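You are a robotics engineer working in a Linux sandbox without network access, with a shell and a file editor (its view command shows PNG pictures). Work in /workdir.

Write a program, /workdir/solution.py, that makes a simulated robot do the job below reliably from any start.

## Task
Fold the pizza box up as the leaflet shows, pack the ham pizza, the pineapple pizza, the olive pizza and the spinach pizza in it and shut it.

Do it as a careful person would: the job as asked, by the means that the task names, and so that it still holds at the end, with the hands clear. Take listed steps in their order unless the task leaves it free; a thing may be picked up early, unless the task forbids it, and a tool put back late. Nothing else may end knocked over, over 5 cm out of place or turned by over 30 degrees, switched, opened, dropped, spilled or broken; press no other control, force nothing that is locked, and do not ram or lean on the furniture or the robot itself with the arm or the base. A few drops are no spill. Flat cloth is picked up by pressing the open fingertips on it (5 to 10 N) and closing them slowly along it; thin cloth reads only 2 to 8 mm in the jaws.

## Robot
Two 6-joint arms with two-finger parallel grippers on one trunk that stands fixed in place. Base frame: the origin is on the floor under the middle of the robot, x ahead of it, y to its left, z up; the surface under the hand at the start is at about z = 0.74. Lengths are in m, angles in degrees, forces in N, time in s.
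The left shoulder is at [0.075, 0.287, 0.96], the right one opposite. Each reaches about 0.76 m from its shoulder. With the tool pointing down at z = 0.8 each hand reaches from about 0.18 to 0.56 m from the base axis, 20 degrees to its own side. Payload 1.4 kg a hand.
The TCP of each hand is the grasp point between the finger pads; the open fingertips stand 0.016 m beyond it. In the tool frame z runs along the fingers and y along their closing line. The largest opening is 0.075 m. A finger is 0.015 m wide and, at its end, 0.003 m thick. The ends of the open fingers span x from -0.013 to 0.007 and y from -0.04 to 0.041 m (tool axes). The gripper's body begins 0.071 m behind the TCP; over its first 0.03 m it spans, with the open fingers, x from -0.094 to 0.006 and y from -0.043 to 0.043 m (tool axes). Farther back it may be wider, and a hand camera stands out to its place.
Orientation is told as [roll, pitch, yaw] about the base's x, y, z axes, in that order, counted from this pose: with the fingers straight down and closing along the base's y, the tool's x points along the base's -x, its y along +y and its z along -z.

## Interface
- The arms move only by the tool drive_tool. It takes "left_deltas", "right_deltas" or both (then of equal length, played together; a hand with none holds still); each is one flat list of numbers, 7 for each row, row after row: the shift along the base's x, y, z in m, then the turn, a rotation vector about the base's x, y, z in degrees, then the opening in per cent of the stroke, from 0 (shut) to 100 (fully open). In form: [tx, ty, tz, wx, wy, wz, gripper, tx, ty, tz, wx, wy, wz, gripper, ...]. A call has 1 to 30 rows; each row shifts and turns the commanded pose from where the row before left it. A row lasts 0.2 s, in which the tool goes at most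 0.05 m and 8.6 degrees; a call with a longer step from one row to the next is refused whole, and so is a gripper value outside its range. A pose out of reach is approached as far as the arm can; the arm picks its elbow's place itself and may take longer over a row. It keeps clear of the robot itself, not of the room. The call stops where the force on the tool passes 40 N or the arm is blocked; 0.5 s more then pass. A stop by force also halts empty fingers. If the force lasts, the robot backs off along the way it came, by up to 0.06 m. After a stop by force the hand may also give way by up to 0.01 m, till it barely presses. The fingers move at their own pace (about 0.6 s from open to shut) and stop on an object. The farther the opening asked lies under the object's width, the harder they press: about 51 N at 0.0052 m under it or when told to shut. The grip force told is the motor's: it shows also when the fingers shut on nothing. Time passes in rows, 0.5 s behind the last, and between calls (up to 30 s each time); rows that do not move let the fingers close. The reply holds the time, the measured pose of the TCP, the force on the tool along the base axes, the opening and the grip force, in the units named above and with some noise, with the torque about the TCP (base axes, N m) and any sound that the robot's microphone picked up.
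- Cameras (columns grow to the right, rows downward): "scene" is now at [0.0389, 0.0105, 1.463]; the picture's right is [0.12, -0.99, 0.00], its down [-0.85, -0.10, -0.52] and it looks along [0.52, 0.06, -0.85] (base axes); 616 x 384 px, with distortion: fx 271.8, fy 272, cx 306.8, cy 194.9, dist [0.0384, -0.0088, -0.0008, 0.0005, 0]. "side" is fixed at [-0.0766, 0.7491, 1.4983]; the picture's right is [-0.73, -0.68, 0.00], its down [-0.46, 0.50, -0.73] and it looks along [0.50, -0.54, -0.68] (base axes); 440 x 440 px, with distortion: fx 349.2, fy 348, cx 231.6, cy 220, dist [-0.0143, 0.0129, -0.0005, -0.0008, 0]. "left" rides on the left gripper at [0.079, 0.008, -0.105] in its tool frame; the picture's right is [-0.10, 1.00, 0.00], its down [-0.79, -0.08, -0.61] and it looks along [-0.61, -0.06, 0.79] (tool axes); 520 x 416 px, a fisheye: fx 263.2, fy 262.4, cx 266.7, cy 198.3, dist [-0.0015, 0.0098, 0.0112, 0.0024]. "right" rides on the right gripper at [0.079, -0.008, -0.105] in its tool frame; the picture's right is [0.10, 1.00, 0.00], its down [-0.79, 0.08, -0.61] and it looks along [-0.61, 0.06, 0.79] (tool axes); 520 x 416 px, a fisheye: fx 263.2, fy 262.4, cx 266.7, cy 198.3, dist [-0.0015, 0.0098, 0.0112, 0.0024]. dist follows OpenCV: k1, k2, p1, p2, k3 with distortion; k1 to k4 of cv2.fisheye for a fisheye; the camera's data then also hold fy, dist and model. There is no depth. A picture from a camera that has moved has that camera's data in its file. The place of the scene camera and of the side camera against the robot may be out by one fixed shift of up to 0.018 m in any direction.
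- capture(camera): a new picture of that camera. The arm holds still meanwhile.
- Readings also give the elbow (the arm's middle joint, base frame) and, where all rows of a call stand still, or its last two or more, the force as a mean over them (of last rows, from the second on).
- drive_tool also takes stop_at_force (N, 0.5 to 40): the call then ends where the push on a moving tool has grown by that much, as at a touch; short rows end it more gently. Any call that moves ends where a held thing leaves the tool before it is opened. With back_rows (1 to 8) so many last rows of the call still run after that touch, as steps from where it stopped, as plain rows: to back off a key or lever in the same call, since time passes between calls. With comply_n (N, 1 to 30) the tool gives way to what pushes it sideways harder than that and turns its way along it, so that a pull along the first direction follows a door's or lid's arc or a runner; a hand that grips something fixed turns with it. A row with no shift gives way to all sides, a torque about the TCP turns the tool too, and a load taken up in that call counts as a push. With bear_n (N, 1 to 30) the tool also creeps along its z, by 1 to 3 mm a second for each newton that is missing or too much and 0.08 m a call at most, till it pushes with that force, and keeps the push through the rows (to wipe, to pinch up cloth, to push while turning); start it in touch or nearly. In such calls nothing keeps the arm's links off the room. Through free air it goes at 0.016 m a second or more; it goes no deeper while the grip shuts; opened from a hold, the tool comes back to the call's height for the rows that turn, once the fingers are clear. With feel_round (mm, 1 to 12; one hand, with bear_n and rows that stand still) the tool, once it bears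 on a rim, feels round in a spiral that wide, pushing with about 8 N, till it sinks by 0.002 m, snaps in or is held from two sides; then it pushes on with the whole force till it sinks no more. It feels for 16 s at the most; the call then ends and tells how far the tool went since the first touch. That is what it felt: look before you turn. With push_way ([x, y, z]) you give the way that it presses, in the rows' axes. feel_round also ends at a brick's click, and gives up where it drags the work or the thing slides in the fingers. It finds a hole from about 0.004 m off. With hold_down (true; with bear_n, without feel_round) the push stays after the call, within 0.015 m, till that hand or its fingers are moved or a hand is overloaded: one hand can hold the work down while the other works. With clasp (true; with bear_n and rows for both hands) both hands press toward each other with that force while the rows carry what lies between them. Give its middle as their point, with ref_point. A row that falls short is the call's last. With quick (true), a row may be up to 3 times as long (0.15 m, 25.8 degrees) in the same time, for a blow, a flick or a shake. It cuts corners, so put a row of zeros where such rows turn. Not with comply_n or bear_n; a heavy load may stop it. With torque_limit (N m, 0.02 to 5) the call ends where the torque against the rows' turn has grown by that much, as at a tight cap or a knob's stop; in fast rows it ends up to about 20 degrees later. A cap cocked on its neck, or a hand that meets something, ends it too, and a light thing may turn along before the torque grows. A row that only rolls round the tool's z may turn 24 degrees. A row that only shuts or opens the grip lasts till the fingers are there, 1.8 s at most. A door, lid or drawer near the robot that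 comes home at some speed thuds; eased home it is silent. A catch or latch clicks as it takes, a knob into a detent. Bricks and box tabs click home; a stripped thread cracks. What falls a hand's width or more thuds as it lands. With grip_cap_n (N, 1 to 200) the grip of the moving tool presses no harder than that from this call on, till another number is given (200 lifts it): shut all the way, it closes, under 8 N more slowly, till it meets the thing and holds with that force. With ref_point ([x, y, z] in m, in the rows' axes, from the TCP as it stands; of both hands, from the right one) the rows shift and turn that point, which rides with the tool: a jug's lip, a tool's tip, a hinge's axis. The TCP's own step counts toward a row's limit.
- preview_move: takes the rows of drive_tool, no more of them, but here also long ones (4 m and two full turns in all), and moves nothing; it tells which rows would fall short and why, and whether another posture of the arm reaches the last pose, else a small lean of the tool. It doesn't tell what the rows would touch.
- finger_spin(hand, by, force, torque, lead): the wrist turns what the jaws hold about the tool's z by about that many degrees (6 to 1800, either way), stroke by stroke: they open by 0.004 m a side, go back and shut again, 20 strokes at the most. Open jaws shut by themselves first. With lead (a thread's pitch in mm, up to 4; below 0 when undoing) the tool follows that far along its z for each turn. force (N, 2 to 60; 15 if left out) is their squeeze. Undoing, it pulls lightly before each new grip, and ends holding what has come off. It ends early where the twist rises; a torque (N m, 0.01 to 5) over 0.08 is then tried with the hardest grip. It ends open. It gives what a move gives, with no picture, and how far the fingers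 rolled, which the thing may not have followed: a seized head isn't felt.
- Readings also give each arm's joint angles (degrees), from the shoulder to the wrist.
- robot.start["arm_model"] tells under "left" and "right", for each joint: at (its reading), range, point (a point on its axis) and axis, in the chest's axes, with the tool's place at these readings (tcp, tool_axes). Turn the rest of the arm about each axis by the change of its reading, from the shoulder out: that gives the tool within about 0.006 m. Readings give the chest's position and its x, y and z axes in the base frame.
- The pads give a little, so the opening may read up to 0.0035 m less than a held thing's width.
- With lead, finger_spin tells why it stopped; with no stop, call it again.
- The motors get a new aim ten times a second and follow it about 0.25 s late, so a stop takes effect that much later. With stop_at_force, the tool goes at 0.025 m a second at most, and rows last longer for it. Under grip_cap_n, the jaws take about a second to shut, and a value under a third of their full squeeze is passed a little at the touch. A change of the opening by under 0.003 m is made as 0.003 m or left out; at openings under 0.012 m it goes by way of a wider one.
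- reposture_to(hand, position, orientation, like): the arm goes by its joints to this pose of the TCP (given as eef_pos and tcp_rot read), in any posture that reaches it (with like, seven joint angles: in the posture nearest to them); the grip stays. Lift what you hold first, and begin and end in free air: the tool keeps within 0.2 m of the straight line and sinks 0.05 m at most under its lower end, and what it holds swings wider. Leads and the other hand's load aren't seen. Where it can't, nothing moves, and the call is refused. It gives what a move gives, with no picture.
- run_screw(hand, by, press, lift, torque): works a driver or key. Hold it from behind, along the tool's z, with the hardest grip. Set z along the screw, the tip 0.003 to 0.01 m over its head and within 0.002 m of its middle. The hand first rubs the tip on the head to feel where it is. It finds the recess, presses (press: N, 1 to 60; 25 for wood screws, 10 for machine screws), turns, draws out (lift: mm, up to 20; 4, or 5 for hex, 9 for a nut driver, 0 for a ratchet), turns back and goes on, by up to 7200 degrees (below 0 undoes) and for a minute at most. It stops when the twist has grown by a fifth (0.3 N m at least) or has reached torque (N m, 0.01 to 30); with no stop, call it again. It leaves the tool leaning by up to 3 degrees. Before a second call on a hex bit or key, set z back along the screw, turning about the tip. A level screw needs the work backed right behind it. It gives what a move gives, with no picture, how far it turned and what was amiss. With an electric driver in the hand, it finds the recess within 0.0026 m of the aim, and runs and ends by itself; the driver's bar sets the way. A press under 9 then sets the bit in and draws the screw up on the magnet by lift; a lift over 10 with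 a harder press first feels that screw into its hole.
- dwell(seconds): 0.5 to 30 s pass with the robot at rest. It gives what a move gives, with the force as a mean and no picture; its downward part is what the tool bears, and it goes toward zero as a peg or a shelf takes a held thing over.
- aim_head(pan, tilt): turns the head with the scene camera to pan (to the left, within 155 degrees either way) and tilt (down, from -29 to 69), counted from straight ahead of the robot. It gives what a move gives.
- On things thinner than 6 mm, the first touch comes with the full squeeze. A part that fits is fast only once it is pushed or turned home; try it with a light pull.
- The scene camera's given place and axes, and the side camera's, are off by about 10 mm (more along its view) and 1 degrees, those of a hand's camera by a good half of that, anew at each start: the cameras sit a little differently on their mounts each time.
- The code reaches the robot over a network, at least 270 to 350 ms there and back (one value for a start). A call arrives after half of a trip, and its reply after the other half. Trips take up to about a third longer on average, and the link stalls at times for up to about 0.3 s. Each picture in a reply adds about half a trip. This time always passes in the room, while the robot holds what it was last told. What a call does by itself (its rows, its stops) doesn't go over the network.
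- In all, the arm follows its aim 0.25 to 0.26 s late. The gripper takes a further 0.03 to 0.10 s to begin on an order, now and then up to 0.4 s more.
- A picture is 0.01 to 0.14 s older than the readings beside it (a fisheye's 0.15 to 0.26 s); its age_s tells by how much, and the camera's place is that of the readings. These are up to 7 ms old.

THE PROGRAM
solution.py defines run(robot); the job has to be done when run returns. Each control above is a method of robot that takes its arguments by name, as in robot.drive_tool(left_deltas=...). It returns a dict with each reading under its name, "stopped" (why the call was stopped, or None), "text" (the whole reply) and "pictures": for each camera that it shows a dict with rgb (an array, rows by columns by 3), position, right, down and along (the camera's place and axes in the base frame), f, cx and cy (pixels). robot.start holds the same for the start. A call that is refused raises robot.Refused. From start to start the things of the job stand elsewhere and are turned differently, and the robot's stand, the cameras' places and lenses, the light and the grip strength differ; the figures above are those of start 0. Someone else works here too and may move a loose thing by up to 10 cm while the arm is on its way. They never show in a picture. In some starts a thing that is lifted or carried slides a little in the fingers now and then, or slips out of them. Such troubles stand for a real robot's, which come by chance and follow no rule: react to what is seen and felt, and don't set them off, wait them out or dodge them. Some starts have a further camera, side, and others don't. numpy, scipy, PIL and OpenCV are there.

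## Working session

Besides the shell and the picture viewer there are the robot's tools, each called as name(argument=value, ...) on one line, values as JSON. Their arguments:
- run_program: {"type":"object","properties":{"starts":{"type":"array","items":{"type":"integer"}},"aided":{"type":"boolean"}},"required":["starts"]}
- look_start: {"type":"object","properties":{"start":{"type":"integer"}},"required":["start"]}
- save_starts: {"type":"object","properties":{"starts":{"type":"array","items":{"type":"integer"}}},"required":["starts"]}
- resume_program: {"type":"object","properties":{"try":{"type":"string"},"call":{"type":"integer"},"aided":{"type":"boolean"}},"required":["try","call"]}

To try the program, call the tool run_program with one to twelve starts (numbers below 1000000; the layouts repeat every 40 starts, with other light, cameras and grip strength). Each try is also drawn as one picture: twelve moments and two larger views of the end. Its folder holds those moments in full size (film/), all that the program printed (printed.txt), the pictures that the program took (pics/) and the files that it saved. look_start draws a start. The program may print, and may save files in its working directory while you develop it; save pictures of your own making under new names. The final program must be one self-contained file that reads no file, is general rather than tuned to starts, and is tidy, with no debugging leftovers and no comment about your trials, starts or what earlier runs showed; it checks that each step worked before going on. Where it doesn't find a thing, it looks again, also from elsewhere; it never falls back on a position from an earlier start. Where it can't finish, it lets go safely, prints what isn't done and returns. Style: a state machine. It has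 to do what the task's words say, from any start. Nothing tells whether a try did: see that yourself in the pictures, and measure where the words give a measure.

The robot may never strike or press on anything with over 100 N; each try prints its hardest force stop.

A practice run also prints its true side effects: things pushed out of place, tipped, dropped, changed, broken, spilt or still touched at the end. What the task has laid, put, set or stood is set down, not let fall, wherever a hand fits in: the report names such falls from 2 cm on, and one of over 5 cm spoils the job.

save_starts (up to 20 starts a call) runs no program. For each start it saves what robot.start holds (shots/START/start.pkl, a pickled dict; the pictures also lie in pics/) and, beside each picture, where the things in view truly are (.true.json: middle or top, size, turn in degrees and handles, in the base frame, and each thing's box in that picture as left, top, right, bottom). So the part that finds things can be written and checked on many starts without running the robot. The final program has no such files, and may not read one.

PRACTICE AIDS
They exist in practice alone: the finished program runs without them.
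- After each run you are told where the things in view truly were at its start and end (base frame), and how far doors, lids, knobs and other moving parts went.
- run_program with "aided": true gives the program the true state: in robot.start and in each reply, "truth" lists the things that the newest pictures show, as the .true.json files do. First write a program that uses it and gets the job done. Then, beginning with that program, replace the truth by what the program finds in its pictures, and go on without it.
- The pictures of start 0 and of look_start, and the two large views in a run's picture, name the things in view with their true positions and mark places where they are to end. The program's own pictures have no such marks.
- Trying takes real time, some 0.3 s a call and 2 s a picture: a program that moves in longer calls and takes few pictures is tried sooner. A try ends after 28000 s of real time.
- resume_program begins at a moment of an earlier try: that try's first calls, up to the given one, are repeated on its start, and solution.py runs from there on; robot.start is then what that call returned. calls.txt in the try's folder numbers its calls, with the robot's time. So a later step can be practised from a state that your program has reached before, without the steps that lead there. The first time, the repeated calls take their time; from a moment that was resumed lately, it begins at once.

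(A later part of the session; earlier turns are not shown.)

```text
start 35: the program ran to its end; ended at 1942 s after 805 calls; force stops 2, the hardest at 40 N; side effects: none; picture: runs/076_start35/film.png
truly, at the start (base frame, m): pizza box middle [0.368, 0.163, 0.741], turned -99.0 degrees; ham pizza middle [0.482, -0.213, 0.759], turned -81.0 degrees; pizza box inside top [0.37, 0.162, 0.743], turned -99.0 degrees; pineapple pizza middle [0.468, -0.124, 0.759], turned -11.0 degrees; olive pizza middle [0.393, -0.227, 0.759], turned 59.0 degrees; spinach pizza middle [0.379, -0.138, 0.759], turned 129.0 degrees; small beech board middle [0.43, -0.176, 0.745], turned -81.0 degrees; pizza box front wall middle [0.256, 0.18, 0.741], turned to -0.0 degrees (shut 90.0, open 0.0); pizza box left side middle [0.386, 0.279, 0.741], turned to 0.0 degrees (shut 90.0, open 0.0); pizza box back wall middle [0.48, 0.145, 0.741], turned to -0.0 degrees (shut 90.0, open 0.0); pizza box right side middle [0.349, 0.046, 0.741], turned to 0.0 degrees (shut 90.0, open 0.0); pizza box wall top middle [0.229, 0.185, 0.741], turned to -0.0 degrees (shut 90.0, open 0.0); pizza box left front ear middle [0.273, 0.297, 0.741], turned to -0.0 degrees (shut 90.0, open 0.0); pizza box inner wall middle [0.202, 0.189, 0.741], turned to -0.0 degrees (shut 90.0, open 0.0); pizza box right front ear middle [0.236, 0.064, 0.741], turned to -0.0 degrees (shut 90.0, open 0.0); pizza box left back ear middle [0.498, 0.262, 0.741], turned to 0.0 degrees (shut 90.0, open 0.0)
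truly, at the end (base frame, m): pizza box middle [0.19, 0.097, 0.742], turned -70.0 degrees; ham pizza middle [0.482, -0.213, 0.759], turned -81.0 degrees; pizza box inside top [0.192, 0.098, 0.743], turned -70.0 degrees; pineapple pizza middle [0.468, -0.124, 0.759], turned -11.0 degrees; olive pizza middle [0.393, -0.227, 0.759], turned 59.0 degrees; spinach pizza middle [0.379, -0.138, 0.759], turned 129.0 degrees; pizza box left lid wing middle [0.37, 0.258, 0.76], turned to 95.5 degrees (shut 90.0, open 0.0); pizza box left back ear middle [0.246, 0.19, 0.766], turned to 92.0 degrees (shut 90.0, open 0.0); pizza box left side middle [0.157, 0.186, 0.766], turned to 88.8 degrees (shut 90.0, open 0.0); pizza box lid middle [0.398, 0.174, 0.742], turned to 0.0 degrees (shut 90.0, open 0.0); pizza box back wall middle [0.296, 0.137, 0.742], turned to -0.1 degrees (shut 90.0, open 0.0); pizza box lid flap middle [0.491, 0.209, 0.753], turned to 35.5 degrees (shut 90.0, open 0.0); napkin middle [0.586, -0.448, 0.759], its own corners [[0.569, -0.526, 0.741], [0.507, -0.428, 0.741], [0.677, -0.351, 0.741], [0.71, -0.529, 0.741]], 32% lying open; small beech board middle [0.43, -0.176, 0.745], turned -81.0 degrees; pizza box left front ear middle [0.087, 0.129, 0.766], turned to 89.6 degrees (shut 90.0, open 0.0)
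truly, parts that move: pizza box front wall turns from 90 (shut) to 0 (open) degrees: -0 at the start, -1 to 90.6 on the way, 89.5 at the end; pizza box left side turns from 90 (shut) to 0 (open) degrees: 0 at the start, 0 to 142.7 on the way, 88.8 at the end; pizza box back wall turns from 90 (shut) to 0 (open) degrees: -0 at the start, -1.4 to 0.7 on the way, -0.1 at the end; pizza box right side turns from 90 (shut) to 0 (open) degrees: 0 at the start, 0 to 139.9 on the way, 88.8 at the end; pizza box wall top turns from 90 (shut) to 0 (open) degrees: -0 at the start, -0.1 to 83.1 on the way, 81.7 at the end; pizza box left front ear turns from 90 (shut) to 0 (open) degrees: -0 at the start, -13.9 to 146.1 on the way, 89.6 at the end; pizza box inner wall turns from 90 (shut) to 0 (open) degrees: -0 at the start, -0 to 137.1 on the way, 97.3 at the end; pizza box right front ear turns from 90 (shut) to 0 (open) degrees: -0 at the start, -8 to 144.2 on the way, 89.6 at the end

start 36: the program ran to its end; ended at 1845 s after 836 calls; force stops 0; side effects: none; picture: runs/076_start36/film.png
truly, at the start (base frame, m): pizza box middle [0.351, 0.16, 0.741], turned -98.0 degrees; ham pizza middle [0.473, -0.14, 0.759], turned -95.0 degrees; pizza box inside top [0.353, 0.16, 0.743], turned -98.0 degrees; pineapple pizza middle [0.48, -0.051, 0.759], turned -25.0 degrees; olive pizza middle [0.384, -0.133, 0.759], turned 45.0 degrees; spinach pizza middle [0.391, -0.044, 0.759], turned 115.0 degrees; pizza box front wall middle [0.239, 0.177, 0.741], turned to -0.0 degrees (shut 90.0, open 0.0); pizza box right side middle [0.334, 0.043, 0.741], turned to 0.0 degrees (shut 90.0, open 0.0); pizza box wall top middle [0.212, 0.18, 0.741],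 turned to -0.0 degrees (shut 90.0, open 0.0); pizza box right front ear middle [0.22, 0.06, 0.741], turned to -0.0 degrees (shut 90.0, open 0.0); small beech board middle [0.432, -0.092, 0.745], turned -95.0 degrees; pizza box inner wall middle [0.185, 0.184, 0.741], turned to 0.0 degrees (shut 90.0, open 0.0); pizza box back wall middle [0.463, 0.144, 0.741], turned to -0.0 degrees (shut 90.0, open 0.0); pizza box left side middle [0.368, 0.277, 0.741], turned to 0.0 degrees (shut 90.0, open 0.0); pizza box right back ear middle [0.446, 0.028, 0.741], turned to 0.0 degrees (shut 90.0, open 0.0); pizza box left front ear middle [0.254, 0.294, 0.741], turned to -0.0 degrees (shut 90.0, open 0.0)
truly, at the end (base frame, m): pizza box middle [0.22, 0.135, 0.742], turned -66.0 degrees; ham pizza middle [0.473, -0.141, 0.759], turned -95.0 degrees; pizza box inside top [0.222, 0.136, 0.743], turned -66.0 degrees; pineapple pizza middle [0.481, -0.051, 0.759], turned -25.0 degrees; olive pizza middle [0.384, -0.134, 0.759], turned 45.0 degrees; spinach pizza middle [0.391, -0.044, 0.759], turned 115.0 degrees; pizza box left lid wing middle [0.39, 0.307, 0.76], turned to 88.7 degrees (shut 90.0, open 0.0); pizza box left back ear middle [0.27, 0.23, 0.766], turned to 92.9 degrees (shut 90.0, open 0.0); pizza box left side middle [0.182, 0.221, 0.766], turned to 89.5 degrees (shut 90.0, open 0.0); box leaflet middle [0.517, 0.575, 0.873], turned -72.0 degrees; pizza box back wall middle [0.324, 0.18, 0.742], turned to -0.0 degrees (shut 90.0, open 0.0); napkin middle [0.536, -0.398, 0.759], its own corners [[0.519, -0.476, 0.741], [0.457, -0.378, 0.741], [0.627, -0.301, 0.741], [0.66, -0.479, 0.741]], 32% lying open; pizza box left front ear middle [0.115, 0.16, 0.766],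 turned to 89.6 degrees (shut 90.0, open 0.0); pizza box lid middle [0.423, 0.223, 0.741], turned to 0.0 degrees (shut 90.0, open 0.0); pizza box lid flap middle [0.504, 0.259, 0.761], turned to 76.3 degrees (shut 90.0, open 0.0); pizza box wall top middle [0.141, 0.101, 0.79], turned to 87.5 degrees (shut 90.0, open 0.0)
truly, parts that move: pizza box front wall turns from 90 (shut) to 0 (open) degrees: -0 at the start, -0.2 to 91.5 on the way, 89.4 at the end; pizza box right side turns from 90 (shut) to 0 (open) degrees: 0 at the start, 0 to 141.9 on the way, 89.1 at the end; pizza box wall top turns from 90 (shut) to 0 (open) degrees: -0 at the start, -0 to 89.8 on the way, 87.5 at the end; pizza box right front ear turns from 90 (shut) to 0 (open) degrees: -0 at the start, -12.2 to 140.7 on the way, 89.6 at the end; pizza box inner wall turns from 90 (shut) to 0 (open) degrees: 0 at the start, -0.1 to 125.1 on the way, 91.6 at the end; pizza box back wall turns from 90 (shut) to 0 (open) degrees: -0 at the start, -1.5 to 0.5 on the way, -0 at the end; pizza box left side turns from 90 (shut) to 0 (open) degrees: 0 at the start, 0 to 141.9 on the way, 89.5 at the end; pizza box right back ear turns from 90 (shut) to 0 (open) degrees: 0 at the start, -12.5 to 156.4 on the way, 90.1 at the end

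start 37: the program ran to its end; ended at 1816 s after 787 calls; force stops 0; side effects: none; picture: runs/076_start37/film.png
truly, at the start (base frame, m): pizza box middle [0.376, 0.083, 0.741], turned -99.0 degrees; ham pizza middle [0.378, -0.239, 0.759], turned -173.0 degrees; pizza box inside top [0.378, 0.083, 0.743], turned -99.0 degrees; pineapple pizza middle [0.467, -0.228, 0.759], turned -103.0 degrees; olive pizza middle [0.366, -0.15, 0.759], turned -33.0 degrees; spinach pizza middle [0.456, -0.138, 0.759], turned 37.0 degrees; pizza box front wall middle [0.264, 0.1, 0.741], turned to -0.0 degrees (shut 90.0, open 0.0); pizza box wall top middle [0.237, 0.104, 0.741], turned to -0.0 degrees (shut 90.0, open 0.0); pizza box inner wall middle [0.21, 0.108, 0.741], turned to 0.0 degrees (shut 90.0, open 0.0); pizza box right front ear middle [0.245, -0.017, 0.741], turned to -0.0 degrees (shut 90.0, open 0.0); small beech board middle [0.417, -0.189, 0.745], turned -173.0 degrees; pizza box right side middle [0.358, -0.034, 0.741], turned to 0.0 degrees (shut 90.0, open 0.0); pizza box left front ear middle [0.28, 0.217, 0.741], turned to -0.0 degrees (shut 90.0, open 0.0); pizza box left side middle [0.394, 0.2, 0.741], turned to 0.0 degrees (shut 90.0, open 0.0); pizza box back wall middle [0.488, 0.066, 0.741], turned to -0.0 degrees (shut 90.0, open 0.0); pizza box right back ear middle [0.47, -0.051, 0.741], turned to 0.0 degrees (shut 90.0, open 0.0)
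truly, at the end (base frame, m): pizza box middle [0.302, 0.031, 0.741], turned -56.0 degrees; ham pizza middle [0.355, 0.026, 0.752], turned -140.0 degrees; pizza box inside top [0.303, 0.032, 0.743], turned -56.0 degrees; pineapple pizza middle [0.297, -0.016, 0.752], turned -49.0 degrees; olive pizza middle [0.312, 0.08, 0.752], turned 2.0 degrees; spinach pizza middle [0.256, 0.043, 0.752], turned 92.0 degrees; box leaflet middle [0.537, 0.467, 0.873], turned -97.0 degrees; napkin middle [0.536, -0.498, 0.759], its own corners [[0.519, -0.576, 0.741], [0.457, -0.478, 0.741], [0.627, -0.401, 0.741], [0.66, -0.579, 0.741]], 32% lying open; small beech board middle [0.417, -0.189, 0.745], turned -173.0 degrees; pizza box left back ear middle [0.335, 0.135, 0.766], turned to 89.5 degrees (shut 90.0, open 0.0); pizza box left lid wing middle [0.253, 0.106, 0.772], turned to 90.1 degrees (shut 90.0, open 0.0); pizza box left side middle [0.249, 0.109, 0.766], turned to 89.1 degrees (shut 90.0, open 0.0); pizza box right front ear middle [0.268, -0.071, 0.766], turned to 89.6 degrees (shut 90.0, open 0.0)
truly, parts that move: pizza box front wall turns from 90 (shut) to 0 (open) degrees: -0 at the start, -0.7 to 90.7 on the way, 89.4 at the end; pizza box wall top turns from 90 (shut) to 0 (open) degrees: -0 at the start, -0.1 to 83.8 on the way, 81.8 at the end; pizza box inner wall turns from 90 (shut) to 0 (open) degrees: 0 at the start, -0.6 to 134.9 on the way, 97.3 at the end; pizza box right front ear turns from 90 (shut) to 0 (open) degrees: -0 at the start, -12.5 to 141.8 on the way, 89.6 at the end; pizza box right side turns from 90 (shut) to 0 (open) degrees: 0 at the start, 0 to 142 on the way, 89.1 at the end; pizza box left front ear turns from 90 (shut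) to 0 (open) degrees: -0 at the start, -15 to 144.8 on the way, 89.6 at the end; pizza box left side turns from 90 (shut) to 0 (open) degrees: 0 at the start, 0 to 143.2 on the way, 89.1 at the end; pizza box back wall turns from 90 (shut) to 0 (open) degrees: -0 at the start, -1.1 to 39.8 on the way, 38.9 at the end

start 38: the program ran to its end; ended at 2335 s after 1050 calls; force stops 3, the hardest at 40 N; side effects: none; picture: runs/076_start38/film.png
truly, at the start (base frame, m): pizza box middle [0.353, 0.233, 0.741], turned -105.0 degrees; ham pizza middle [0.467, -0.027, 0.759], turned 77.0 degrees; pizza box inside top [0.354, 0.233, 0.743], turned -105.0 degrees; pineapple pizza middle [0.446, -0.114, 0.759], turned 147.0 degrees; olive pizza middle [0.555, -0.048, 0.759], turned -143.0 degrees; spinach pizza middle [0.534, -0.135, 0.759], turned -73.0 degrees; pizza box right side middle [0.323, 0.119, 0.741], turned to 0.0 degrees (shut 90.0, open 0.0); pizza box right back ear middle [0.432, 0.091, 0.741], turned to 0.0 degrees (shut 90.0, open 0.0); pizza box back wall middle [0.462, 0.205, 0.741], turned to -0.0 degrees (shut 90.0, open 0.0); pizza box right front ear middle [0.212, 0.148, 0.741], turned to -0.0 degrees (shut 90.0, open 0.0); pizza box front wall middle [0.243, 0.262, 0.741], turned to -0.0 degrees (shut 90.0, open 0.0); pizza box wall top middle [0.217, 0.269, 0.741], turned to -0.0 degrees (shut 90.0, open 0.0); pizza box left side middle [0.383, 0.348, 0.741], turned to 0.0 degrees (shut 90.0, open 0.0); pizza box right lid wing middle [0.542, 0.072, 0.741], turned to 0.0 degrees (shut 90.0, open 0.0); pizza box inner wall middle [0.191, 0.276, 0.741], turned to -0.0 degrees (shut 90.0, open 0.0); pizza box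 left back ear middle [0.492, 0.319, 0.741], turned to 0.0 degrees (shut 90.0, open 0.0)
truly, at the end (base frame, m): pizza box middle [0.191, 0.171, 0.742], turned -51.0 degrees; ham pizza middle [0.467, -0.027, 0.759], turned 77.0 degrees; pizza box inside top [0.192, 0.172, 0.743], turned -51.0 degrees; pineapple pizza middle [0.446, -0.114, 0.759], turned 147.0 degrees; olive pizza middle [0.555, -0.048, 0.759], turned -143.0 degrees; spinach pizza middle [0.534, -0.135, 0.759], turned -73.0 degrees; pizza box lid flap middle [0.431, 0.367, 0.761], turned to 75.6 degrees (shut 90.0, open 0.0); pizza box lid middle [0.362, 0.311, 0.741], turned to 0.0 degrees (shut 90.0, open 0.0); pizza box left lid wing middle [0.306, 0.385, 0.76], turned to 81.8 degrees (shut 90.0, open 0.0); pizza box right lid wing middle [0.421, 0.245, 0.76], turned to 92.8 degrees (shut 90.0, open 0.0); pizza box back wall middle [0.278, 0.243, 0.742], turned to -0.0 degrees (shut 90.0, open 0.0); pizza box left back ear middle [0.214, 0.277, 0.766], turned to 91.3 degrees (shut 90.0, open 0.0); pizza box right back ear middle [0.3, 0.174, 0.766], turned to 88.8 degrees (shut 90.0, open 0.0); box leaflet middle [0.692, 0.611, 0.873], turned -100.0 degrees; pizza box left side middle [0.131, 0.244, 0.766], turned to 89.7 degrees (shut 90.0, open 0.0); pizza box right side middle [0.25, 0.098, 0.766], turned to 89.7 degrees (shut 90.0, open 0.0)
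truly, parts that move: pizza box right side turns from 90 (shut) to 0 (open) degrees: 0 at the start, 0 to 141.9 on the way, 89.7 at the end; pizza box right back ear turns from 90 (shut) to 0 (open) degrees: 0 at the start, -12.4 to 157.1 on the way, 88.8 at the end; pizza box back wall turns from 90 (shut) to 0 (open) degrees: -0 at the start, -1.8 to 1.3 on the way, -0 at the end; pizza box right front ear turns from 90 (shut) to 0 (open) degrees: -0 at the start, -12.2 to 138.3 on the way, 89.6 at the end; pizza box front wall turns from 90 (shut) to 0 (open) degrees: -0 at the start, -0.2 to 91 on the way, 89.4 at the end; pizza box wall top turns from 90 (shut) to 0 (open) degrees: -0 at the start, -0.1 to 130.4 on the way, 94.4 at the end; pizza box left side turns from 90 (shut) to 0 (open) degrees: 0 at the start, 0 to 142 on the way, 89.7 at the end; pizza box right lid wing turns from 90 (shut) to 0 (open) degrees: 0 at the start, 0 to 162.8 on the way, 92.8 at the end

start 39: the program ran to its end; ended at 2304 s after 988 calls; force stops 0; side effects: none; picture: runs/076_start39/film.png
truly, at the start (base frame, m): pizza box middle [0.296, 0.154, 0.741], turned -77.0 degrees; ham pizza middle [0.355, -0.106, 0.759], turned -1.0 degrees; pizza box inside top [0.298, 0.154, 0.743], turned -77.0 degrees; pineapple pizza middle [0.265, -0.104, 0.759], turned 69.0 degrees; olive pizza middle [0.353, -0.196, 0.759], turned 139.0 degrees; spinach pizza middle [0.263, -0.194, 0.759], turned -151.0 degrees; small beech board middle [0.309, -0.15, 0.745], turned -1.0 degrees; pizza box right side middle [0.324, 0.039, 0.741], turned to 0.0 degrees (shut 90.0, open 0.0); pizza box back wall middle [0.407, 0.18, 0.741], turned to -0.0 degrees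 (shut 90.0, open 0.0); pizza box front wall middle [0.186, 0.127, 0.741], turned to -0.0 degrees (shut 90.0, open 0.0); pizza box right back ear middle [0.433, 0.065, 0.741], turned to 0.0 degrees (shut 90.0, open 0.0); pizza box left side middle [0.269, 0.269, 0.741], turned to 0.0 degrees (shut 90.0, open 0.0); pizza box wall top middle [0.16, 0.121, 0.741], turned to -0.0 degrees (shut 90.0, open 0.0); pizza box right front ear middle [0.212, 0.012, 0.741], turned to -0.0 degrees (shut 90.0, open 0.0); pizza box inner wall middle [0.133, 0.115, 0.741], turned to -0.0 degrees (shut 90.0, open 0.0); pizza box left back ear middle [0.379, 0.294, 0.741], turned to 0.0 degrees (shut 90.0, open 0.0)
truly, at the end (base frame, m): pizza box middle [0.276, 0.064, 0.741], turned -70.0 degrees; ham pizza middle [0.298, 0.109, 0.752], turned 20.0 degrees; pizza box inside top [0.278, 0.064, 0.743], turned -70.0 degrees; pineapple pizza middle [0.232, 0.088, 0.752], turned 68.0 degrees; olive pizza middle [0.325, 0.044, 0.752], turned 163.0 degrees; spinach pizza middle [0.258, 0.021, 0.752], turned -152.0 degrees; pizza box left lid wing middle [0.37, 0.193, 0.863], turned to 90.3 degrees (shut 90.0, open 0.0); pizza box left side middle [0.244, 0.152, 0.766], turned to 90.2 degrees (shut 90.0, open 0.0); pizza box lid flap middle [0.425, 0.118, 0.945], turned to 75.8 degrees (shut 90.0, open 0.0); pizza box left back ear middle [0.331, 0.155, 0.765], turned to 96.3 degrees (shut 90.0, open 0.0); pizza box lid middle [0.417, 0.115, 0.855], turned to 28.8 degrees (shut 90.0, open 0.0); small beech board middle [0.31, -0.153, 0.745], turned -1.0 degrees; napkin middle [0.536, -0.348, 0.759], its own corners [[0.519, -0.426, 0.741], [0.457, -0.328, 0.741], [0.627, -0.251, 0.741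], [0.66, -0.429, 0.741]], 32% lying open; pizza box left front ear middle [0.174, 0.095, 0.765], turned to 89.6 degrees (shut 90.0, open 0.0); pizza box back wall middle [0.377, 0.1, 0.758], turned to 43.5 degrees (shut 90.0, open 0.0); box leaflet middle [0.652, 0.588, 0.873], turned -104.0 degrees
truly, parts that move: pizza box right side turns from 90 (shut) to 0 (open) degrees: 0 at the start, 0 to 140 on the way, 90.1 at the end; pizza box back wall turns from 90 (shut) to 0 (open) degrees: -0 at the start, -1.9 to 90.6 on the way, 43.5 at the end; pizza box front wall turns from 90 (shut) to 0 (open) degrees: -0 at the start, -0.5 to 90.7 on the way, 89.4 at the end; pizza box right back ear turns from 90 (shut) to 0 (open) degrees: 0 at the start, -8.4 to 157.4 on the way, 94 at the end; pizza box left side turns from 90 (shut) to 0 (open) degrees: 0 at the start, 0 to 142.7 on the way, 90.2 at the end; pizza box wall top turns from 90 (shut) to 0 (open) degrees: -0 at the start, -0.1 to 86.7 on the way, 83.5 at the end; pizza box right front ear turns from 90 (shut) to 0 (open) degrees: -0 at the start, -8.1 to 142.5 on the way, 89.6 at the end; pizza box inner wall turns from 90 (shut) to 0 (open) degrees: -0 at the start, -0.1 to 135.1 on the way, 95.6 at the end

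start 1: the program ran to its end; ended at 2073 s after 896 calls; force stops 2, the hardest at 40 N; side effects: none; picture: runs/076_start1/film.png
truly, at the start (base frame, m): pizza box middle [0.412, 0.193, 0.741], turned -102.0 degrees; ham pizza middle [0.419, -0.061, 0.759], turned 96.0 degrees; pizza box inside top [0.414, 0.193, 0.743], turned -102.0 degrees; pineapple pizza middle [0.429, -0.151, 0.759], turned 166.0 degrees; olive pizza middle [0.509, -0.051, 0.759], turned -124.0 degrees; spinach pizza middle [0.519, -0.141, 0.759], turned -54.0 degrees; small beech board middle [0.469, -0.101, 0.745], turned 96.0 degrees; pizza box front wall middle [0.301, 0.217, 0.741], turned to -0.0 degrees (shut 90.0, open 0.0); pizza box wall top middle [0.274, 0.223, 0.741], turned to -0.0 degrees (shut 90.0, open 0.0); pizza box right front ear middle [0.275, 0.102, 0.741], turned to -0.0 degrees (shut 90.0, open 0.0); pizza box inner wall middle [0.248, 0.229, 0.741], turned to 0.0 degrees (shut 90.0, open 0.0); pizza box right side middle [0.387, 0.078, 0.741], turned to 0.0 degrees (shut 90.0, open 0.0); pizza box left front ear middle [0.325, 0.333, 0.741], turned to -0.0 degrees (shut 90.0, open 0.0); pizza box right back ear middle [0.497, 0.054, 0.741], turned to 0.0 degrees (shut 90.0, open 0.0); pizza box left side middle [0.437, 0.309, 0.741], turned to 0.0 degrees (shut 90.0, open 0.0); pizza box back wall middle [0.523, 0.17, 0.741], turned to -0.0 degrees (shut 90.0, open 0.0)
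truly, at the end (base frame, m): pizza box middle [0.257, 0.062, 0.741], turned -69.0 degrees; ham pizza middle [0.283, 0.111, 0.752], turned 118.0 degrees; pizza box inside top [0.259, 0.063, 0.743], turned -69.0 degrees; pineapple pizza middle [0.311, 0.045, 0.752], turned -173.0 degrees; olive pizza middle [0.215, 0.086, 0.752], turned -81.0 degrees; spinach pizza middle [0.244, 0.022, 0.752], turned -32.0 degrees; pizza box left lid wing middle [0.365, 0.2, 0.859], turned to 90.6 degrees (shut 90.0, open 0.0); pizza box lid flap middle [0.436, 0.132, 0.934], turned to 76.7 degrees (shut 90.0, open 0.0); pizza box left back ear middle [0.311, 0.155, 0.765], turned to 93.4 degrees (shut 90.0, open 0.0); pizza box left side middle [0.223, 0.149, 0.766], turned to 90.9 degrees (shut 90.0, open 0.0); pizza box lid middle [0.412, 0.122, 0.847], turned to 19.6 degrees (shut 90.0, open 0.0); napkin middle [0.586, -0.348, 0.759], its own corners [[0.569, -0.426, 0.741], [0.507, -0.328, 0.741], [0.677, -0.251, 0.741], [0.71, -0.429, 0.741]], 32% lying open; pizza box back wall middle [0.357, 0.101, 0.758], turned to 41.5 degrees (shut 90.0, open 0.0); pizza box left front ear middle [0.154, 0.091, 0.765], turned to 89.6 degrees (shut 90.0, open 0.0)
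truly, parts that move: pizza box front wall turns from 90 (shut) to 0 (open) degrees: -0 at the start, -0.4 to 90.8 on the way, 89.4 at the end; pizza box wall top turns from 90 (shut) to 0 (open) degrees: -0 at the start, -0 to 88.1 on the way, 87.4 at the end; pizza box right front ear turns from 90 (shut) to 0 (open) degrees: -0 at the start, -10.8 to 140.2 on the way, 89.6 at the end; pizza box inner wall turns from 90 (shut) to 0 (open) degrees: 0 at the start, 0 to 124 on the way, 91.7 at the end; pizza box right side turns from 90 (shut) to 0 (open) degrees: 0 at the start, 0 to 141.2 on the way, 89 at the end; pizza box left front ear turns from 90 (shut) to 0 (open) degrees: -0 at the start, -11.1 to 144.8 on the way, 89.6 at the end; pizza box right back ear turns from 90 (shut) to 0 (open) degrees: 0 at the start, -11 to 157.4 on the way, 93.1 at the end; pizza box left side turns from 90 (shut) to 0 (open) degrees: 0 at the start, 0 to 141.4 on the way, 90.9 at the end

start 2: the program ran to its end; ended at 2076 s after 881 calls; force stops 1, the hardest at 40 N; side effects: none; picture: runs/076_start2/film.png
truly, at the start (base frame, m): pizza box middle [0.351, 0.068, 0.741], turned -86.0 degrees; ham pizza middle [0.399, -0.24, 0.759], turned -173.0 degrees; pizza box inside top [0.353, 0.068, 0.743], turned -86.0 degrees; pineapple pizza middle [0.489, -0.229, 0.759], turned -103.0 degrees; olive pizza middle [0.389, -0.15, 0.759], turned -33.0 degrees; spinach pizza middle [0.478, -0.139, 0.759], turned 37.0 degrees; small beech board middle [0.439, -0.189, 0.745], turned -173.0 degrees; pizza box front wall middle [0.238, 0.061, 0.741], turned to -0.0 degrees (shut 90.0, open 0.0); pizza box wall top middle [0.211, 0.059, 0.741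], turned to -0.0 degrees (shut 90.0, open 0.0); pizza box inner wall middle [0.184, 0.057, 0.741], turned to 0.0 degrees (shut 90.0, open 0.0); pizza box left front ear middle [0.229, 0.178, 0.741], turned to -0.0 degrees (shut 90.0, open 0.0); pizza box right side middle [0.359, -0.05, 0.741], turned to 0.0 degrees (shut 90.0, open 0.0); pizza box left side middle [0.344, 0.186, 0.741], turned to 0.0 degrees (shut 90.0, open 0.0); pizza box right front ear middle [0.244, -0.057, 0.741], turned to -0.0 degrees (shut 90.0, open 0.0); pizza box right back ear middle [0.472, -0.043, 0.741], turned to 0.0 degrees (shut 90.0, open 0.0); pizza box back wall middle [0.465, 0.075, 0.741], turned to -0.0 degrees (shut 90.0, open 0.0)
truly, at the end (base frame, m): pizza box middle [0.336, 0.034, 0.741], turned -65.0 degrees; ham pizza middle [0.388, 0.022, 0.752], turned -147.0 degrees; pizza box inside top [0.337, 0.034, 0.743], turned -65.0 degrees; pineapple pizza middle [0.319, -0.008, 0.752], turned -76.0 degrees; olive pizza middle [0.354, 0.088, 0.752], turned -5.0 degrees; spinach pizza middle [0.29, 0.052, 0.752], turned 66.0 degrees; pizza box front wall middle [0.255, -0.004, 0.766], turned to 89.4 degrees (shut 90.0, open 0.0); pizza box wall top middle [0.258, -0.002, 0.79], turned to 82.6 degrees (shut 90.0, open 0.0); pizza box inner wall middle [0.261, -0.001, 0.767], turned to 96.4 degrees (shut 90.0, open 0.0); pizza box right side middle [0.375, -0.052, 0.766], turned to 88.8 degrees (shut 90.0, open 0.0); pizza box left front ear middle [0.23, 0.057, 0.766], turned to 89.6 degrees (shut 90.0, open 0.0); small beech board middle [0.439, -0.189, 0.745], turned -173.0 degrees; pizza box left side middle [0.296, 0.119, 0.766], turned to 88.8 degrees (shut 90.0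, open 0.0); pizza box right back ear middle [0.441, 0.008, 0.766], turned to 90.8 degrees (shut 90.0, open 0.0); pizza box back wall middle [0.436, 0.081, 0.751], turned to 24.2 degrees (shut 90.0, open 0.0); pizza box left back ear middle [0.384, 0.131, 0.766], turned to 92.8 degrees (shut 90.0, open 0.0)
truly, parts that move: pizza box front wall turns from 90 (shut) to 0 (open) degrees: -0 at the start, -1 to 90.7 on the way, 89.4 at the end; pizza box wall top turns from 90 (shut) to 0 (open) degrees: -0 at the start, -0.1 to 84.2 on the way, 82.6 at the end; pizza box inner wall turns from 90 (shut) to 0 (open) degrees: 0 at the start, -0.1 to 135.2 on the way, 96.4 at the end; pizza box left front ear turns from 90 (shut) to 0 (open) degrees: -0 at the start, -16.3 to 145.5 on the way, 89.6 at the end; pizza box right side turns from 90 (shut) to 0 (open) degrees: 0 at the start, 0 to 140.1 on the way, 88.8 at the end; pizza box left side turns from 90 (shut) to 0 (open) degrees: 0 at the start, 0 to 143.4 on the way, 88.8 at the end; pizza box right front ear turns from 90 (shut) to 0 (open) degrees: -0 at the start, -11.7 to 137.5 on the way, 89.6 at the end; pizza box right back ear turns from 90 (shut) to 0 (open) degrees: 0 at the start, -11.6 to 155.3 on the way, 90.8 at the end

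start 3: the program ran to its end; ended at 1967 s after 858 calls; force stops 1, the hardest at 40 N; side effects: none; picture: runs/076_start3/film.png
truly, at the start (base frame, m): pizza box middle [0.411, 0.162, 0.741], turned -98.0 degrees; ham pizza middle [0.484, -0.11, 0.759], turned 92.0 degrees; pizza box inside top [0.412, 0.162, 0.743], turned -98.0 degrees; pineapple pizza middle [0.488, -0.2, 0.759], turned 162.0 degrees; olive pizza middle [0.574, -0.106, 0.759], turned -128.0 degrees; spinach pizza middle [0.578, -0.196, 0.759], turned -58.0 degrees; pizza box front wall middle [0.298, 0.179, 0.741], turned to -0.0 degrees (shut 90.0, open 0.0); pizza box wall top middle [0.271, 0.182, 0.741], turned to -0.0 degrees (shut 90.0, open 0.0); pizza box right front ear middle [0.28, 0.062, 0.741], turned to -0.0 degrees (shut 90.0, open 0.0); pizza box inner wall middle [0.245, 0.186, 0.741], turned to -0.0 degrees (shut 90.0, open 0.0); pizza box right side middle [0.394, 0.045, 0.741], turned to 0.0 degrees (shut 90.0, open 0.0); pizza box left front ear middle [0.313, 0.296, 0.741], turned to -0.0 degrees (shut 90.0, open 0.0); pizza box left side middle [0.427, 0.279, 0.741], turned to 0.0 degrees (shut 90.0, open 0.0); pizza box back wall middle [0.523, 0.146, 0.741], turned to -0.0 degrees (shut 90.0, open 0.0); pizza box right back ear middle [0.505, 0.03, 0.741], turned to 0.0 degrees (shut 90.0, open 0.0); pizza box left back ear middle [0.539, 0.263, 0.741], turned to 0.0 degrees (shut 90.0, open 0.0)
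truly, at the end (base frame, m): pizza box middle [0.343, 0.11, 0.741], turned -70.0 degrees; ham pizza middle [0.363, 0.152, 0.752], turned 113.0 degrees; pizza box inside top [0.345, 0.11, 0.743], turned -70.0 degrees; pineapple pizza middle [0.391, 0.095, 0.752], turned -179.0 degrees; olive pizza middle [0.304, 0.133, 0.752], turned -108.0 degrees; spinach pizza middle [0.329, 0.071, 0.752], turned -38.0 degrees; pizza box left side middle [0.311, 0.198, 0.766], turned to 88.9 degrees (shut 90.0, open 0.0); pizza box left back ear middle [0.398, 0.202, 0.766], turned to 95.0 degrees (shut 90.0, open 0.0); pizza box left lid wing middle [0.512, 0.269, 0.799], turned to 82.0 degrees (shut 90.0, open 0.0); pizza box left front ear middle [0.24, 0.141, 0.766], turned to 89.6 degrees (shut 90.0, open 0.0); pizza box wall top middle [0.262, 0.08, 0.79], turned to 85.4 degrees (shut 90.0, open 0.0); pizza box inner wall middle [0.266, 0.081, 0.766], turned to 93.7 degrees (shut 90.0, open 0.0); pizza box front wall middle [0.259, 0.079, 0.766], turned to 89.4 degrees (shut 90.0, open 0.0)
truly, parts that move: pizza box front wall turns from 90 (shut) to 0 (open) degrees: -0 at the start, -0.7 to 90.5 on the way, 89.4 at the end; pizza box wall top turns from 90 (shut) to 0 (open) degrees: -0 at the start, -0.1 to 87.5 on the way, 85.4 at the end; pizza box right front ear turns from 90 (shut) to 0 (open) degrees: -0 at the start, -14.3 to 139.5 on the way, 89.6 at the end; pizza box inner wall turns from 90 (shut) to 0 (open) degrees: -0 at the start, -0.2 to 136.2 on the way, 93.7 at the end; pizza box right side turns from 90 (shut) to 0 (open) degrees: 0 at the start, 0 to 142.9 on the way, 89 at the end; pizza box left front ear turns from 90 (shut) to 0 (open) degrees: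 -0 at the start, -12.4 to 143.4 on the way, 89.6 at the end; pizza box left side turns from 90 (shut) to 0 (open) degrees: 0 at the start, 0 to 142 on the way, 88.9 at the end; pizza box back wall turns from 90 (shut) to 0 (open) degrees: -0 at the start, -2.3 to 39.3 on the way, 19.2 at the end

start 4: the program ran to its end; ended at 1263 s after 532 calls; force stops 0; side effects: none; picture: runs/076_start4/film.png
truly, at the start (base frame, m): pizza box middle [0.371, 0.069, 0.741], turned -98.0 degrees; ham pizza middle [0.463, -0.282, 0.759], turned -96.0 degrees; pizza box inside top [0.373, 0.069, 0.743], turned -98.0 degrees; pineapple pizza middle [0.472, -0.192, 0.759], turned -26.0 degrees; olive pizza middle [0.374, -0.273, 0.759], turned 44.0 degrees; spinach pizza middle [0.382, -0.184, 0.759], turned 114.0 degrees; pizza box front wall middle [0.259, 0.086, 0.741], turned to -0.0 degrees (shut 90.0, open 0.0); small beech board middle [0.423, -0.233, 0.745], turned -96.0 degrees; pizza box wall top middle [0.232, 0.09, 0.741], turned to -0.0 degrees (shut 90.0, open 0.0); pizza box inner wall middle [0.205, 0.094, 0.741], turned to -0.0 degrees (shut 90.0, open 0.0); pizza box left side middle [0.389, 0.186, 0.741], turned to 0.0 degrees (shut 90.0, open 0.0); pizza box left front ear middle [0.275, 0.203, 0.741], turned to -0.0 degrees (shut 90.0, open 0.0); pizza box right side middle [0.354, -0.047, 0.741], turned to 0.0 degrees (shut 90.0, open 0.0); pizza box right front ear middle [0.24, -0.03, 0.741], turned to -0.0 degrees (shut 90.0, open 0.0); pizza box back wall middle [0.483, 0.053, 0.741], turned to -0.0 degrees (shut 90.0, open 0.0); pizza box left back ear middle [0.5, 0.169, 0.741], turned to 0.0 degrees (shut 90.0,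 open 0.0)
truly, at the end (base frame, m): pizza box middle [0.414, 0.047, 0.741], turned -79.0 degrees; ham pizza middle [0.463, -0.282, 0.759], turned -96.0 degrees; pizza box inside top [0.416, 0.047, 0.743], turned -79.0 degrees; pineapple pizza middle [0.472, -0.192, 0.759], turned -26.0 degrees; olive pizza middle [0.374, -0.273, 0.759], turned 44.0 degrees; spinach pizza middle [0.382, -0.184, 0.759], turned 114.0 degrees; small beech board middle [0.423, -0.233, 0.745], turned -96.0 degrees; box leaflet middle [0.638, 0.455, 0.873], turned -81.0 degrees; pizza box left side middle [0.396, 0.141, 0.766], turned to 84.8 degrees (shut 90.0, open 0.0); napkin middle [0.586, -0.498, 0.759], its own corners [[0.569, -0.576, 0.741], [0.507, -0.478, 0.741], [0.677, -0.401, 0.741], [0.71, -0.579, 0.741]], 32% lying open; pizza box left front ear middle [0.315, 0.096, 0.768], turned to 84.4 degrees (shut 90.0, open 0.0)
truly, parts that move: pizza box front wall turns from 90 (shut) to 0 (open) degrees: -0 at the start, -0.2 to 43 on the way, 20.4 at the end; pizza box wall top turns from 90 (shut) to 0 (open) degrees: -0 at the start, -0.1 to 138 on the way, 82.1 at the end; pizza box inner wall turns from 90 (shut) to 0 (open) degrees: -0 at the start, -0.5 to 17.8 on the way, 6.6 at the end; pizza box left side turns from 90 (shut) to 0 (open) degrees: 0 at the start, 0 to 142.4 on the way, 84.8 at the end; pizza box left front ear turns from 90 (shut) to 0 (open) degrees: -0 at the start, -13.2 to 145.7 on the way, 84.4 at the end; pizza box right side turns from 90 (shut) to 0 (open) degrees: 0 at the start, 0 to 140.9 on the way, 82.8 at the end; pizza box right front ear turns from 90 (shut) to 0 (open) degrees: -0 at the start, -10.1 to 139.9 on the way, 82.3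 at the end; pizza box back wall turns from 90 (shut) to 0 (open) degrees: -0 at the start, -1.2 to 0.2 on the way, 0 at the end
```

```bash
cd /workdir; cat > tools/ov.sh <<'E'
#!/bin/bash
# ov.sh RUN : overview
for d in $(ls -d /workdir/runs/$1_start* | sort -t t -k3 -n); do echo "--- ${d##*start} $(grep VARIANT $d/dev.txt | cut -d' ' -f4)"; grep -E "==|PRINT|CRASH" $d/dev.txt | sed 's/\[[^]]*\]//g; s/  */ /g; s/PRINT Setback in [^:]*:/!/; s/== //; s/; the commanded.*//; s/(the readings.*//' | grep -v "SURVEY\|SECOND" | cut -c1-90 | awk '{printf "%s; ", $0} END{print ""}'; done
E
chmod +x tools/ov.sh; tools/ov.sh 076
```

```text
--- 1 11
144 SIDES 321s ls=83 rs=84; 314 EARS 747s lfe=86 rfe=83 lbe=95 rbe=89; 396 INNER_WALL 942s lfe=84 wt=11 iw=63; 487 FRONT_WALL 1130s rs=81 fw=37 wt=14; 537 LOCK 1229s ls=89 rs=89 lfe=90 rfe=90 fw=89 wt=88 iw=91; 730 LID_EDGES 1657s lw=93 rw=81 flap=76; 760 BACK_WALL 1745s bw=39 lw=91; 845 PACK 1901s ; 868 ! the lid is not where it should be; 880 ! the lid is not where it should be; 892 ! the lid is not where it should be; 
--- 2 7
152 SIDES 359s ls=84 rs=83 lfe=-5 lbe=-5; 191 ! the right back ear is not where it should be; 339 EARS 847s lfe=86 rfe=82 lbe=94 rbe=92; 424 INNER_WALL 1039s ls=83 lfe=84 wt=7 iw=80; 474 FRONT_WALL 1149s rs=80 lfe=86 fw=38; 536 LOCK 1273s ls=89 rs=89 lfe=90 rfe=90 fw=89 wt=84 iw=95; 704 LID_EDGES 1676s lw=81 rw=85 flap=77; 734 BACK_WALL 1761s bw=38; 819 PACK 1910s ; 856 ! the lid does not stay shut; 866 ! the left hand falls short; 875 ! the right hand falls short; 
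--- 3 8.5
157 SIDES 343s ls=84 rs=85; 321 EARS 744s lfe=85 rfe=83 lbe=96 rbe=89; 392 INNER_WALL 906s ls=82 lfe=81 wt=6 iw=81; 454 FRONT_WALL 1034s rs=82 lfe=85 fw=39; 512 LOCK 1151s ls=89 rs=89 lfe=90 rfe=90 fw=89 wt=88 iw=92; 676 LID_EDGES 1527s wt=86 lw=82 rw=91 flap=79; 706 BACK_WALL 1613s bw=39; 791 PACK 1764s ; 828 ! the lid does not stay shut; 840 ! the lid is not where it should be; 853 ! the lid is not where it should be; 
--- 4 11
129 SIDES 301s ls=83 rs=83; 293 EARS 699s ls=85 lfe=87 rfe=83 lbe=96 rbe=90; 402 INNER_WALL 962s ls=82 lfe=84 wt=82 iw=7; 493 ! the front wall is not where it should be; 511 ! the front wall is not where it should be; 529 ! the front wall is not where it should be; 
--- 32 7
186 SIDES 406s ls=84 rs=84; 213 ! the right back ear is not where it should be; 373 EARS 881s lfe=88 rfe=81 lbe=96 rbe=89; 485 INNER_WALL 1143s lfe=84 wt=79 iw=6; 571 FRONT_WALL 1315s rs=82 fw=32; 691 LOCK 1554s ls=88 rs=88 lfe=90 rfe=90 fw=89 wt=70 iw=104; 977 LID_EDGES 2168s lfe=87 iw=52 lw=80 rw=78 flap=77; 1007 BACK_WALL 2258s rfe=86 rbe=90 fw=52 wt=64 iw=54 bw=39; 1100 PACK 2452s ls=90 fw=48 iw=56; 
--- 33 8.5
143 SIDES 329s ls=84 rs=85; 181 ! the right back ear is not where it should be; 199 ! the right back ear is not where it should be; 349 EARS 893s lfe=88 rfe=82 lbe=95 rbe=83; 448 INNER_WALL 1121s rfe=74 wt=14 iw=76; 515 FRONT_WALL 1256s rs=79 rfe=82 fw=38; 568 LOCK 1380s ls=89 rs=89 lfe=90 rfe=90 fw=89 wt=87 iw=92; 782 LID_EDGES 1880s lbe=84 lw=88 rw=75 flap=79; 812 BACK_WALL 1968s bw=14 lid=34 lw=93; 912 PACK 2156s bw=12 lid=32; 949 ! the lid is not where it should be; 960 ! the left hand falls short; 
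--- 34 11
117 SIDES 284s ls=84 rs=85; 155 ! the right back ear is not where it should be; 305 EARS 802s lfe=85 rfe=84 lbe=95 rbe=86; 379 INNER_WALL 980s ls=83 lfe=81 wt=4 iw=80; 442 FRONT_WALL 1115s lfe=85 fw=35; 486 LOCK 1211s ls=89 rs=89 lfe=90 rfe=90 fw=89 wt=86 iw=93; 645 LID_EDGES 1581s lw=83 rw=84 flap=78; 675 BACK_WALL 1671s rbe=90 bw=40; 758 ! the pizza is gone; 770 ! the box is not where it should be; 803 ! the box is not where it should be; 
--- 35 7
172 SIDES 388s ls=84 rs=83; 210 ! the right back ear is not where it should be; 371 EARS 922s lfe=87 rfe=84 lbe=94 rbe=91; 382 ! stopped in row 1 (left hand): the force on the tool passed its limit at 40 N ; 460 INNER_WALL 1132s ls=81 lfe=81 wt=6 iw=81; 524 FRONT_WALL 1281s ls=83 lfe=86 fw=36; 567 LOCK 1371s ls=89 rs=89 lfe=90 rfe=90 fw=89 wt=82 iw=97; 780 ! the left hand falls short; 791 ! the left hand falls short; 802 ! the left hand falls short; 
--- 36 8.5
117 SIDES 256s ls=84 rs=84; 282 EARS 675s lfe=86 rfe=84 lbe=95 rbe=91; 353 INNER_WALL 835s ls=83 lfe=83 wt=12 iw=73; 392 FRONT_WALL 911s fw=33; 432 LOCK 992s ls=89 rs=89 lfe=90 rfe=90 fw=89 wt=88 iw=91; 808 ! the flap does not stay up; 821 ! the box is not where it should be; 833 ! the box is not where it should be; 
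--- 37 11
132 SIDES 316s ls=84 rs=84 lbe=-4; 302 EARS 736s lfe=86 rfe=84 lbe=96 rbe=88; 387 INNER_WALL 938s ls=82 lfe=80 wt=11 iw=80; 437 FRONT_WALL 1050s lfe=86 fw=40; 488 LOCK 1152s ls=89 rs=89 lfe=90 rfe=90 fw=89 wt=82 iw=96; 632 LID_EDGES 1471s lw=90 rw=86 flap=74; 662 BACK_WALL 1559s rbe=90 bw=40; 747 PACK 1711s ; 787 SHUT 1816s lbe=90 lid=90 flap=90; 787 PRINT The box is folded, packed and shut.; 
--- 38 7
186 SIDES 392s ls=83 rs=84; 362 EARS 830s lfe=85 rfe=82 lbe=93 rbe=89; 451 ! the inner wall is not where it should be; 477 INNER_WALL 1107s ls=83 lfe=83 wt=77 iw=8; 537 FRONT_WALL 1221s fw=29; 561 ! the front wall is not where it should be; 652 LOCK 1477s ls=90 rs=90 lfe=90 rfe=90 fw=89 wt=94 iw=85; 888 ! the right wing does not stay up; 900 ! the box is not where it should be; 1049 LID_EDGES 2328s lw=82 rw=93 flap=76; 
--- 39 8.5
160 SIDES 367s ls=84 rs=83; 348 EARS 866s lfe=87 rfe=83 lbe=96 rbe=93; 438 INNER_WALL 1082s ls=82 lfe=84 wt=5 iw=80; 499 FRONT_WALL 1216s ls=84 rs=81 lfe=86 fw=37; 550 LOCK 1314s ls=89 rs=89 lfe=90 rfe=90 fw=89 wt=86 iw=94; 692 ! the left wing does not stay up; 831 LID_EDGES 1948s wt=84 iw=95 lw=97 rw=81 flap=75; 861 BACK_WALL 2035s bw=39 lw=91; 946 PACK 2183s ; 948 ! the left hand falls short; 984 ! the lid is not where it should be; 
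```

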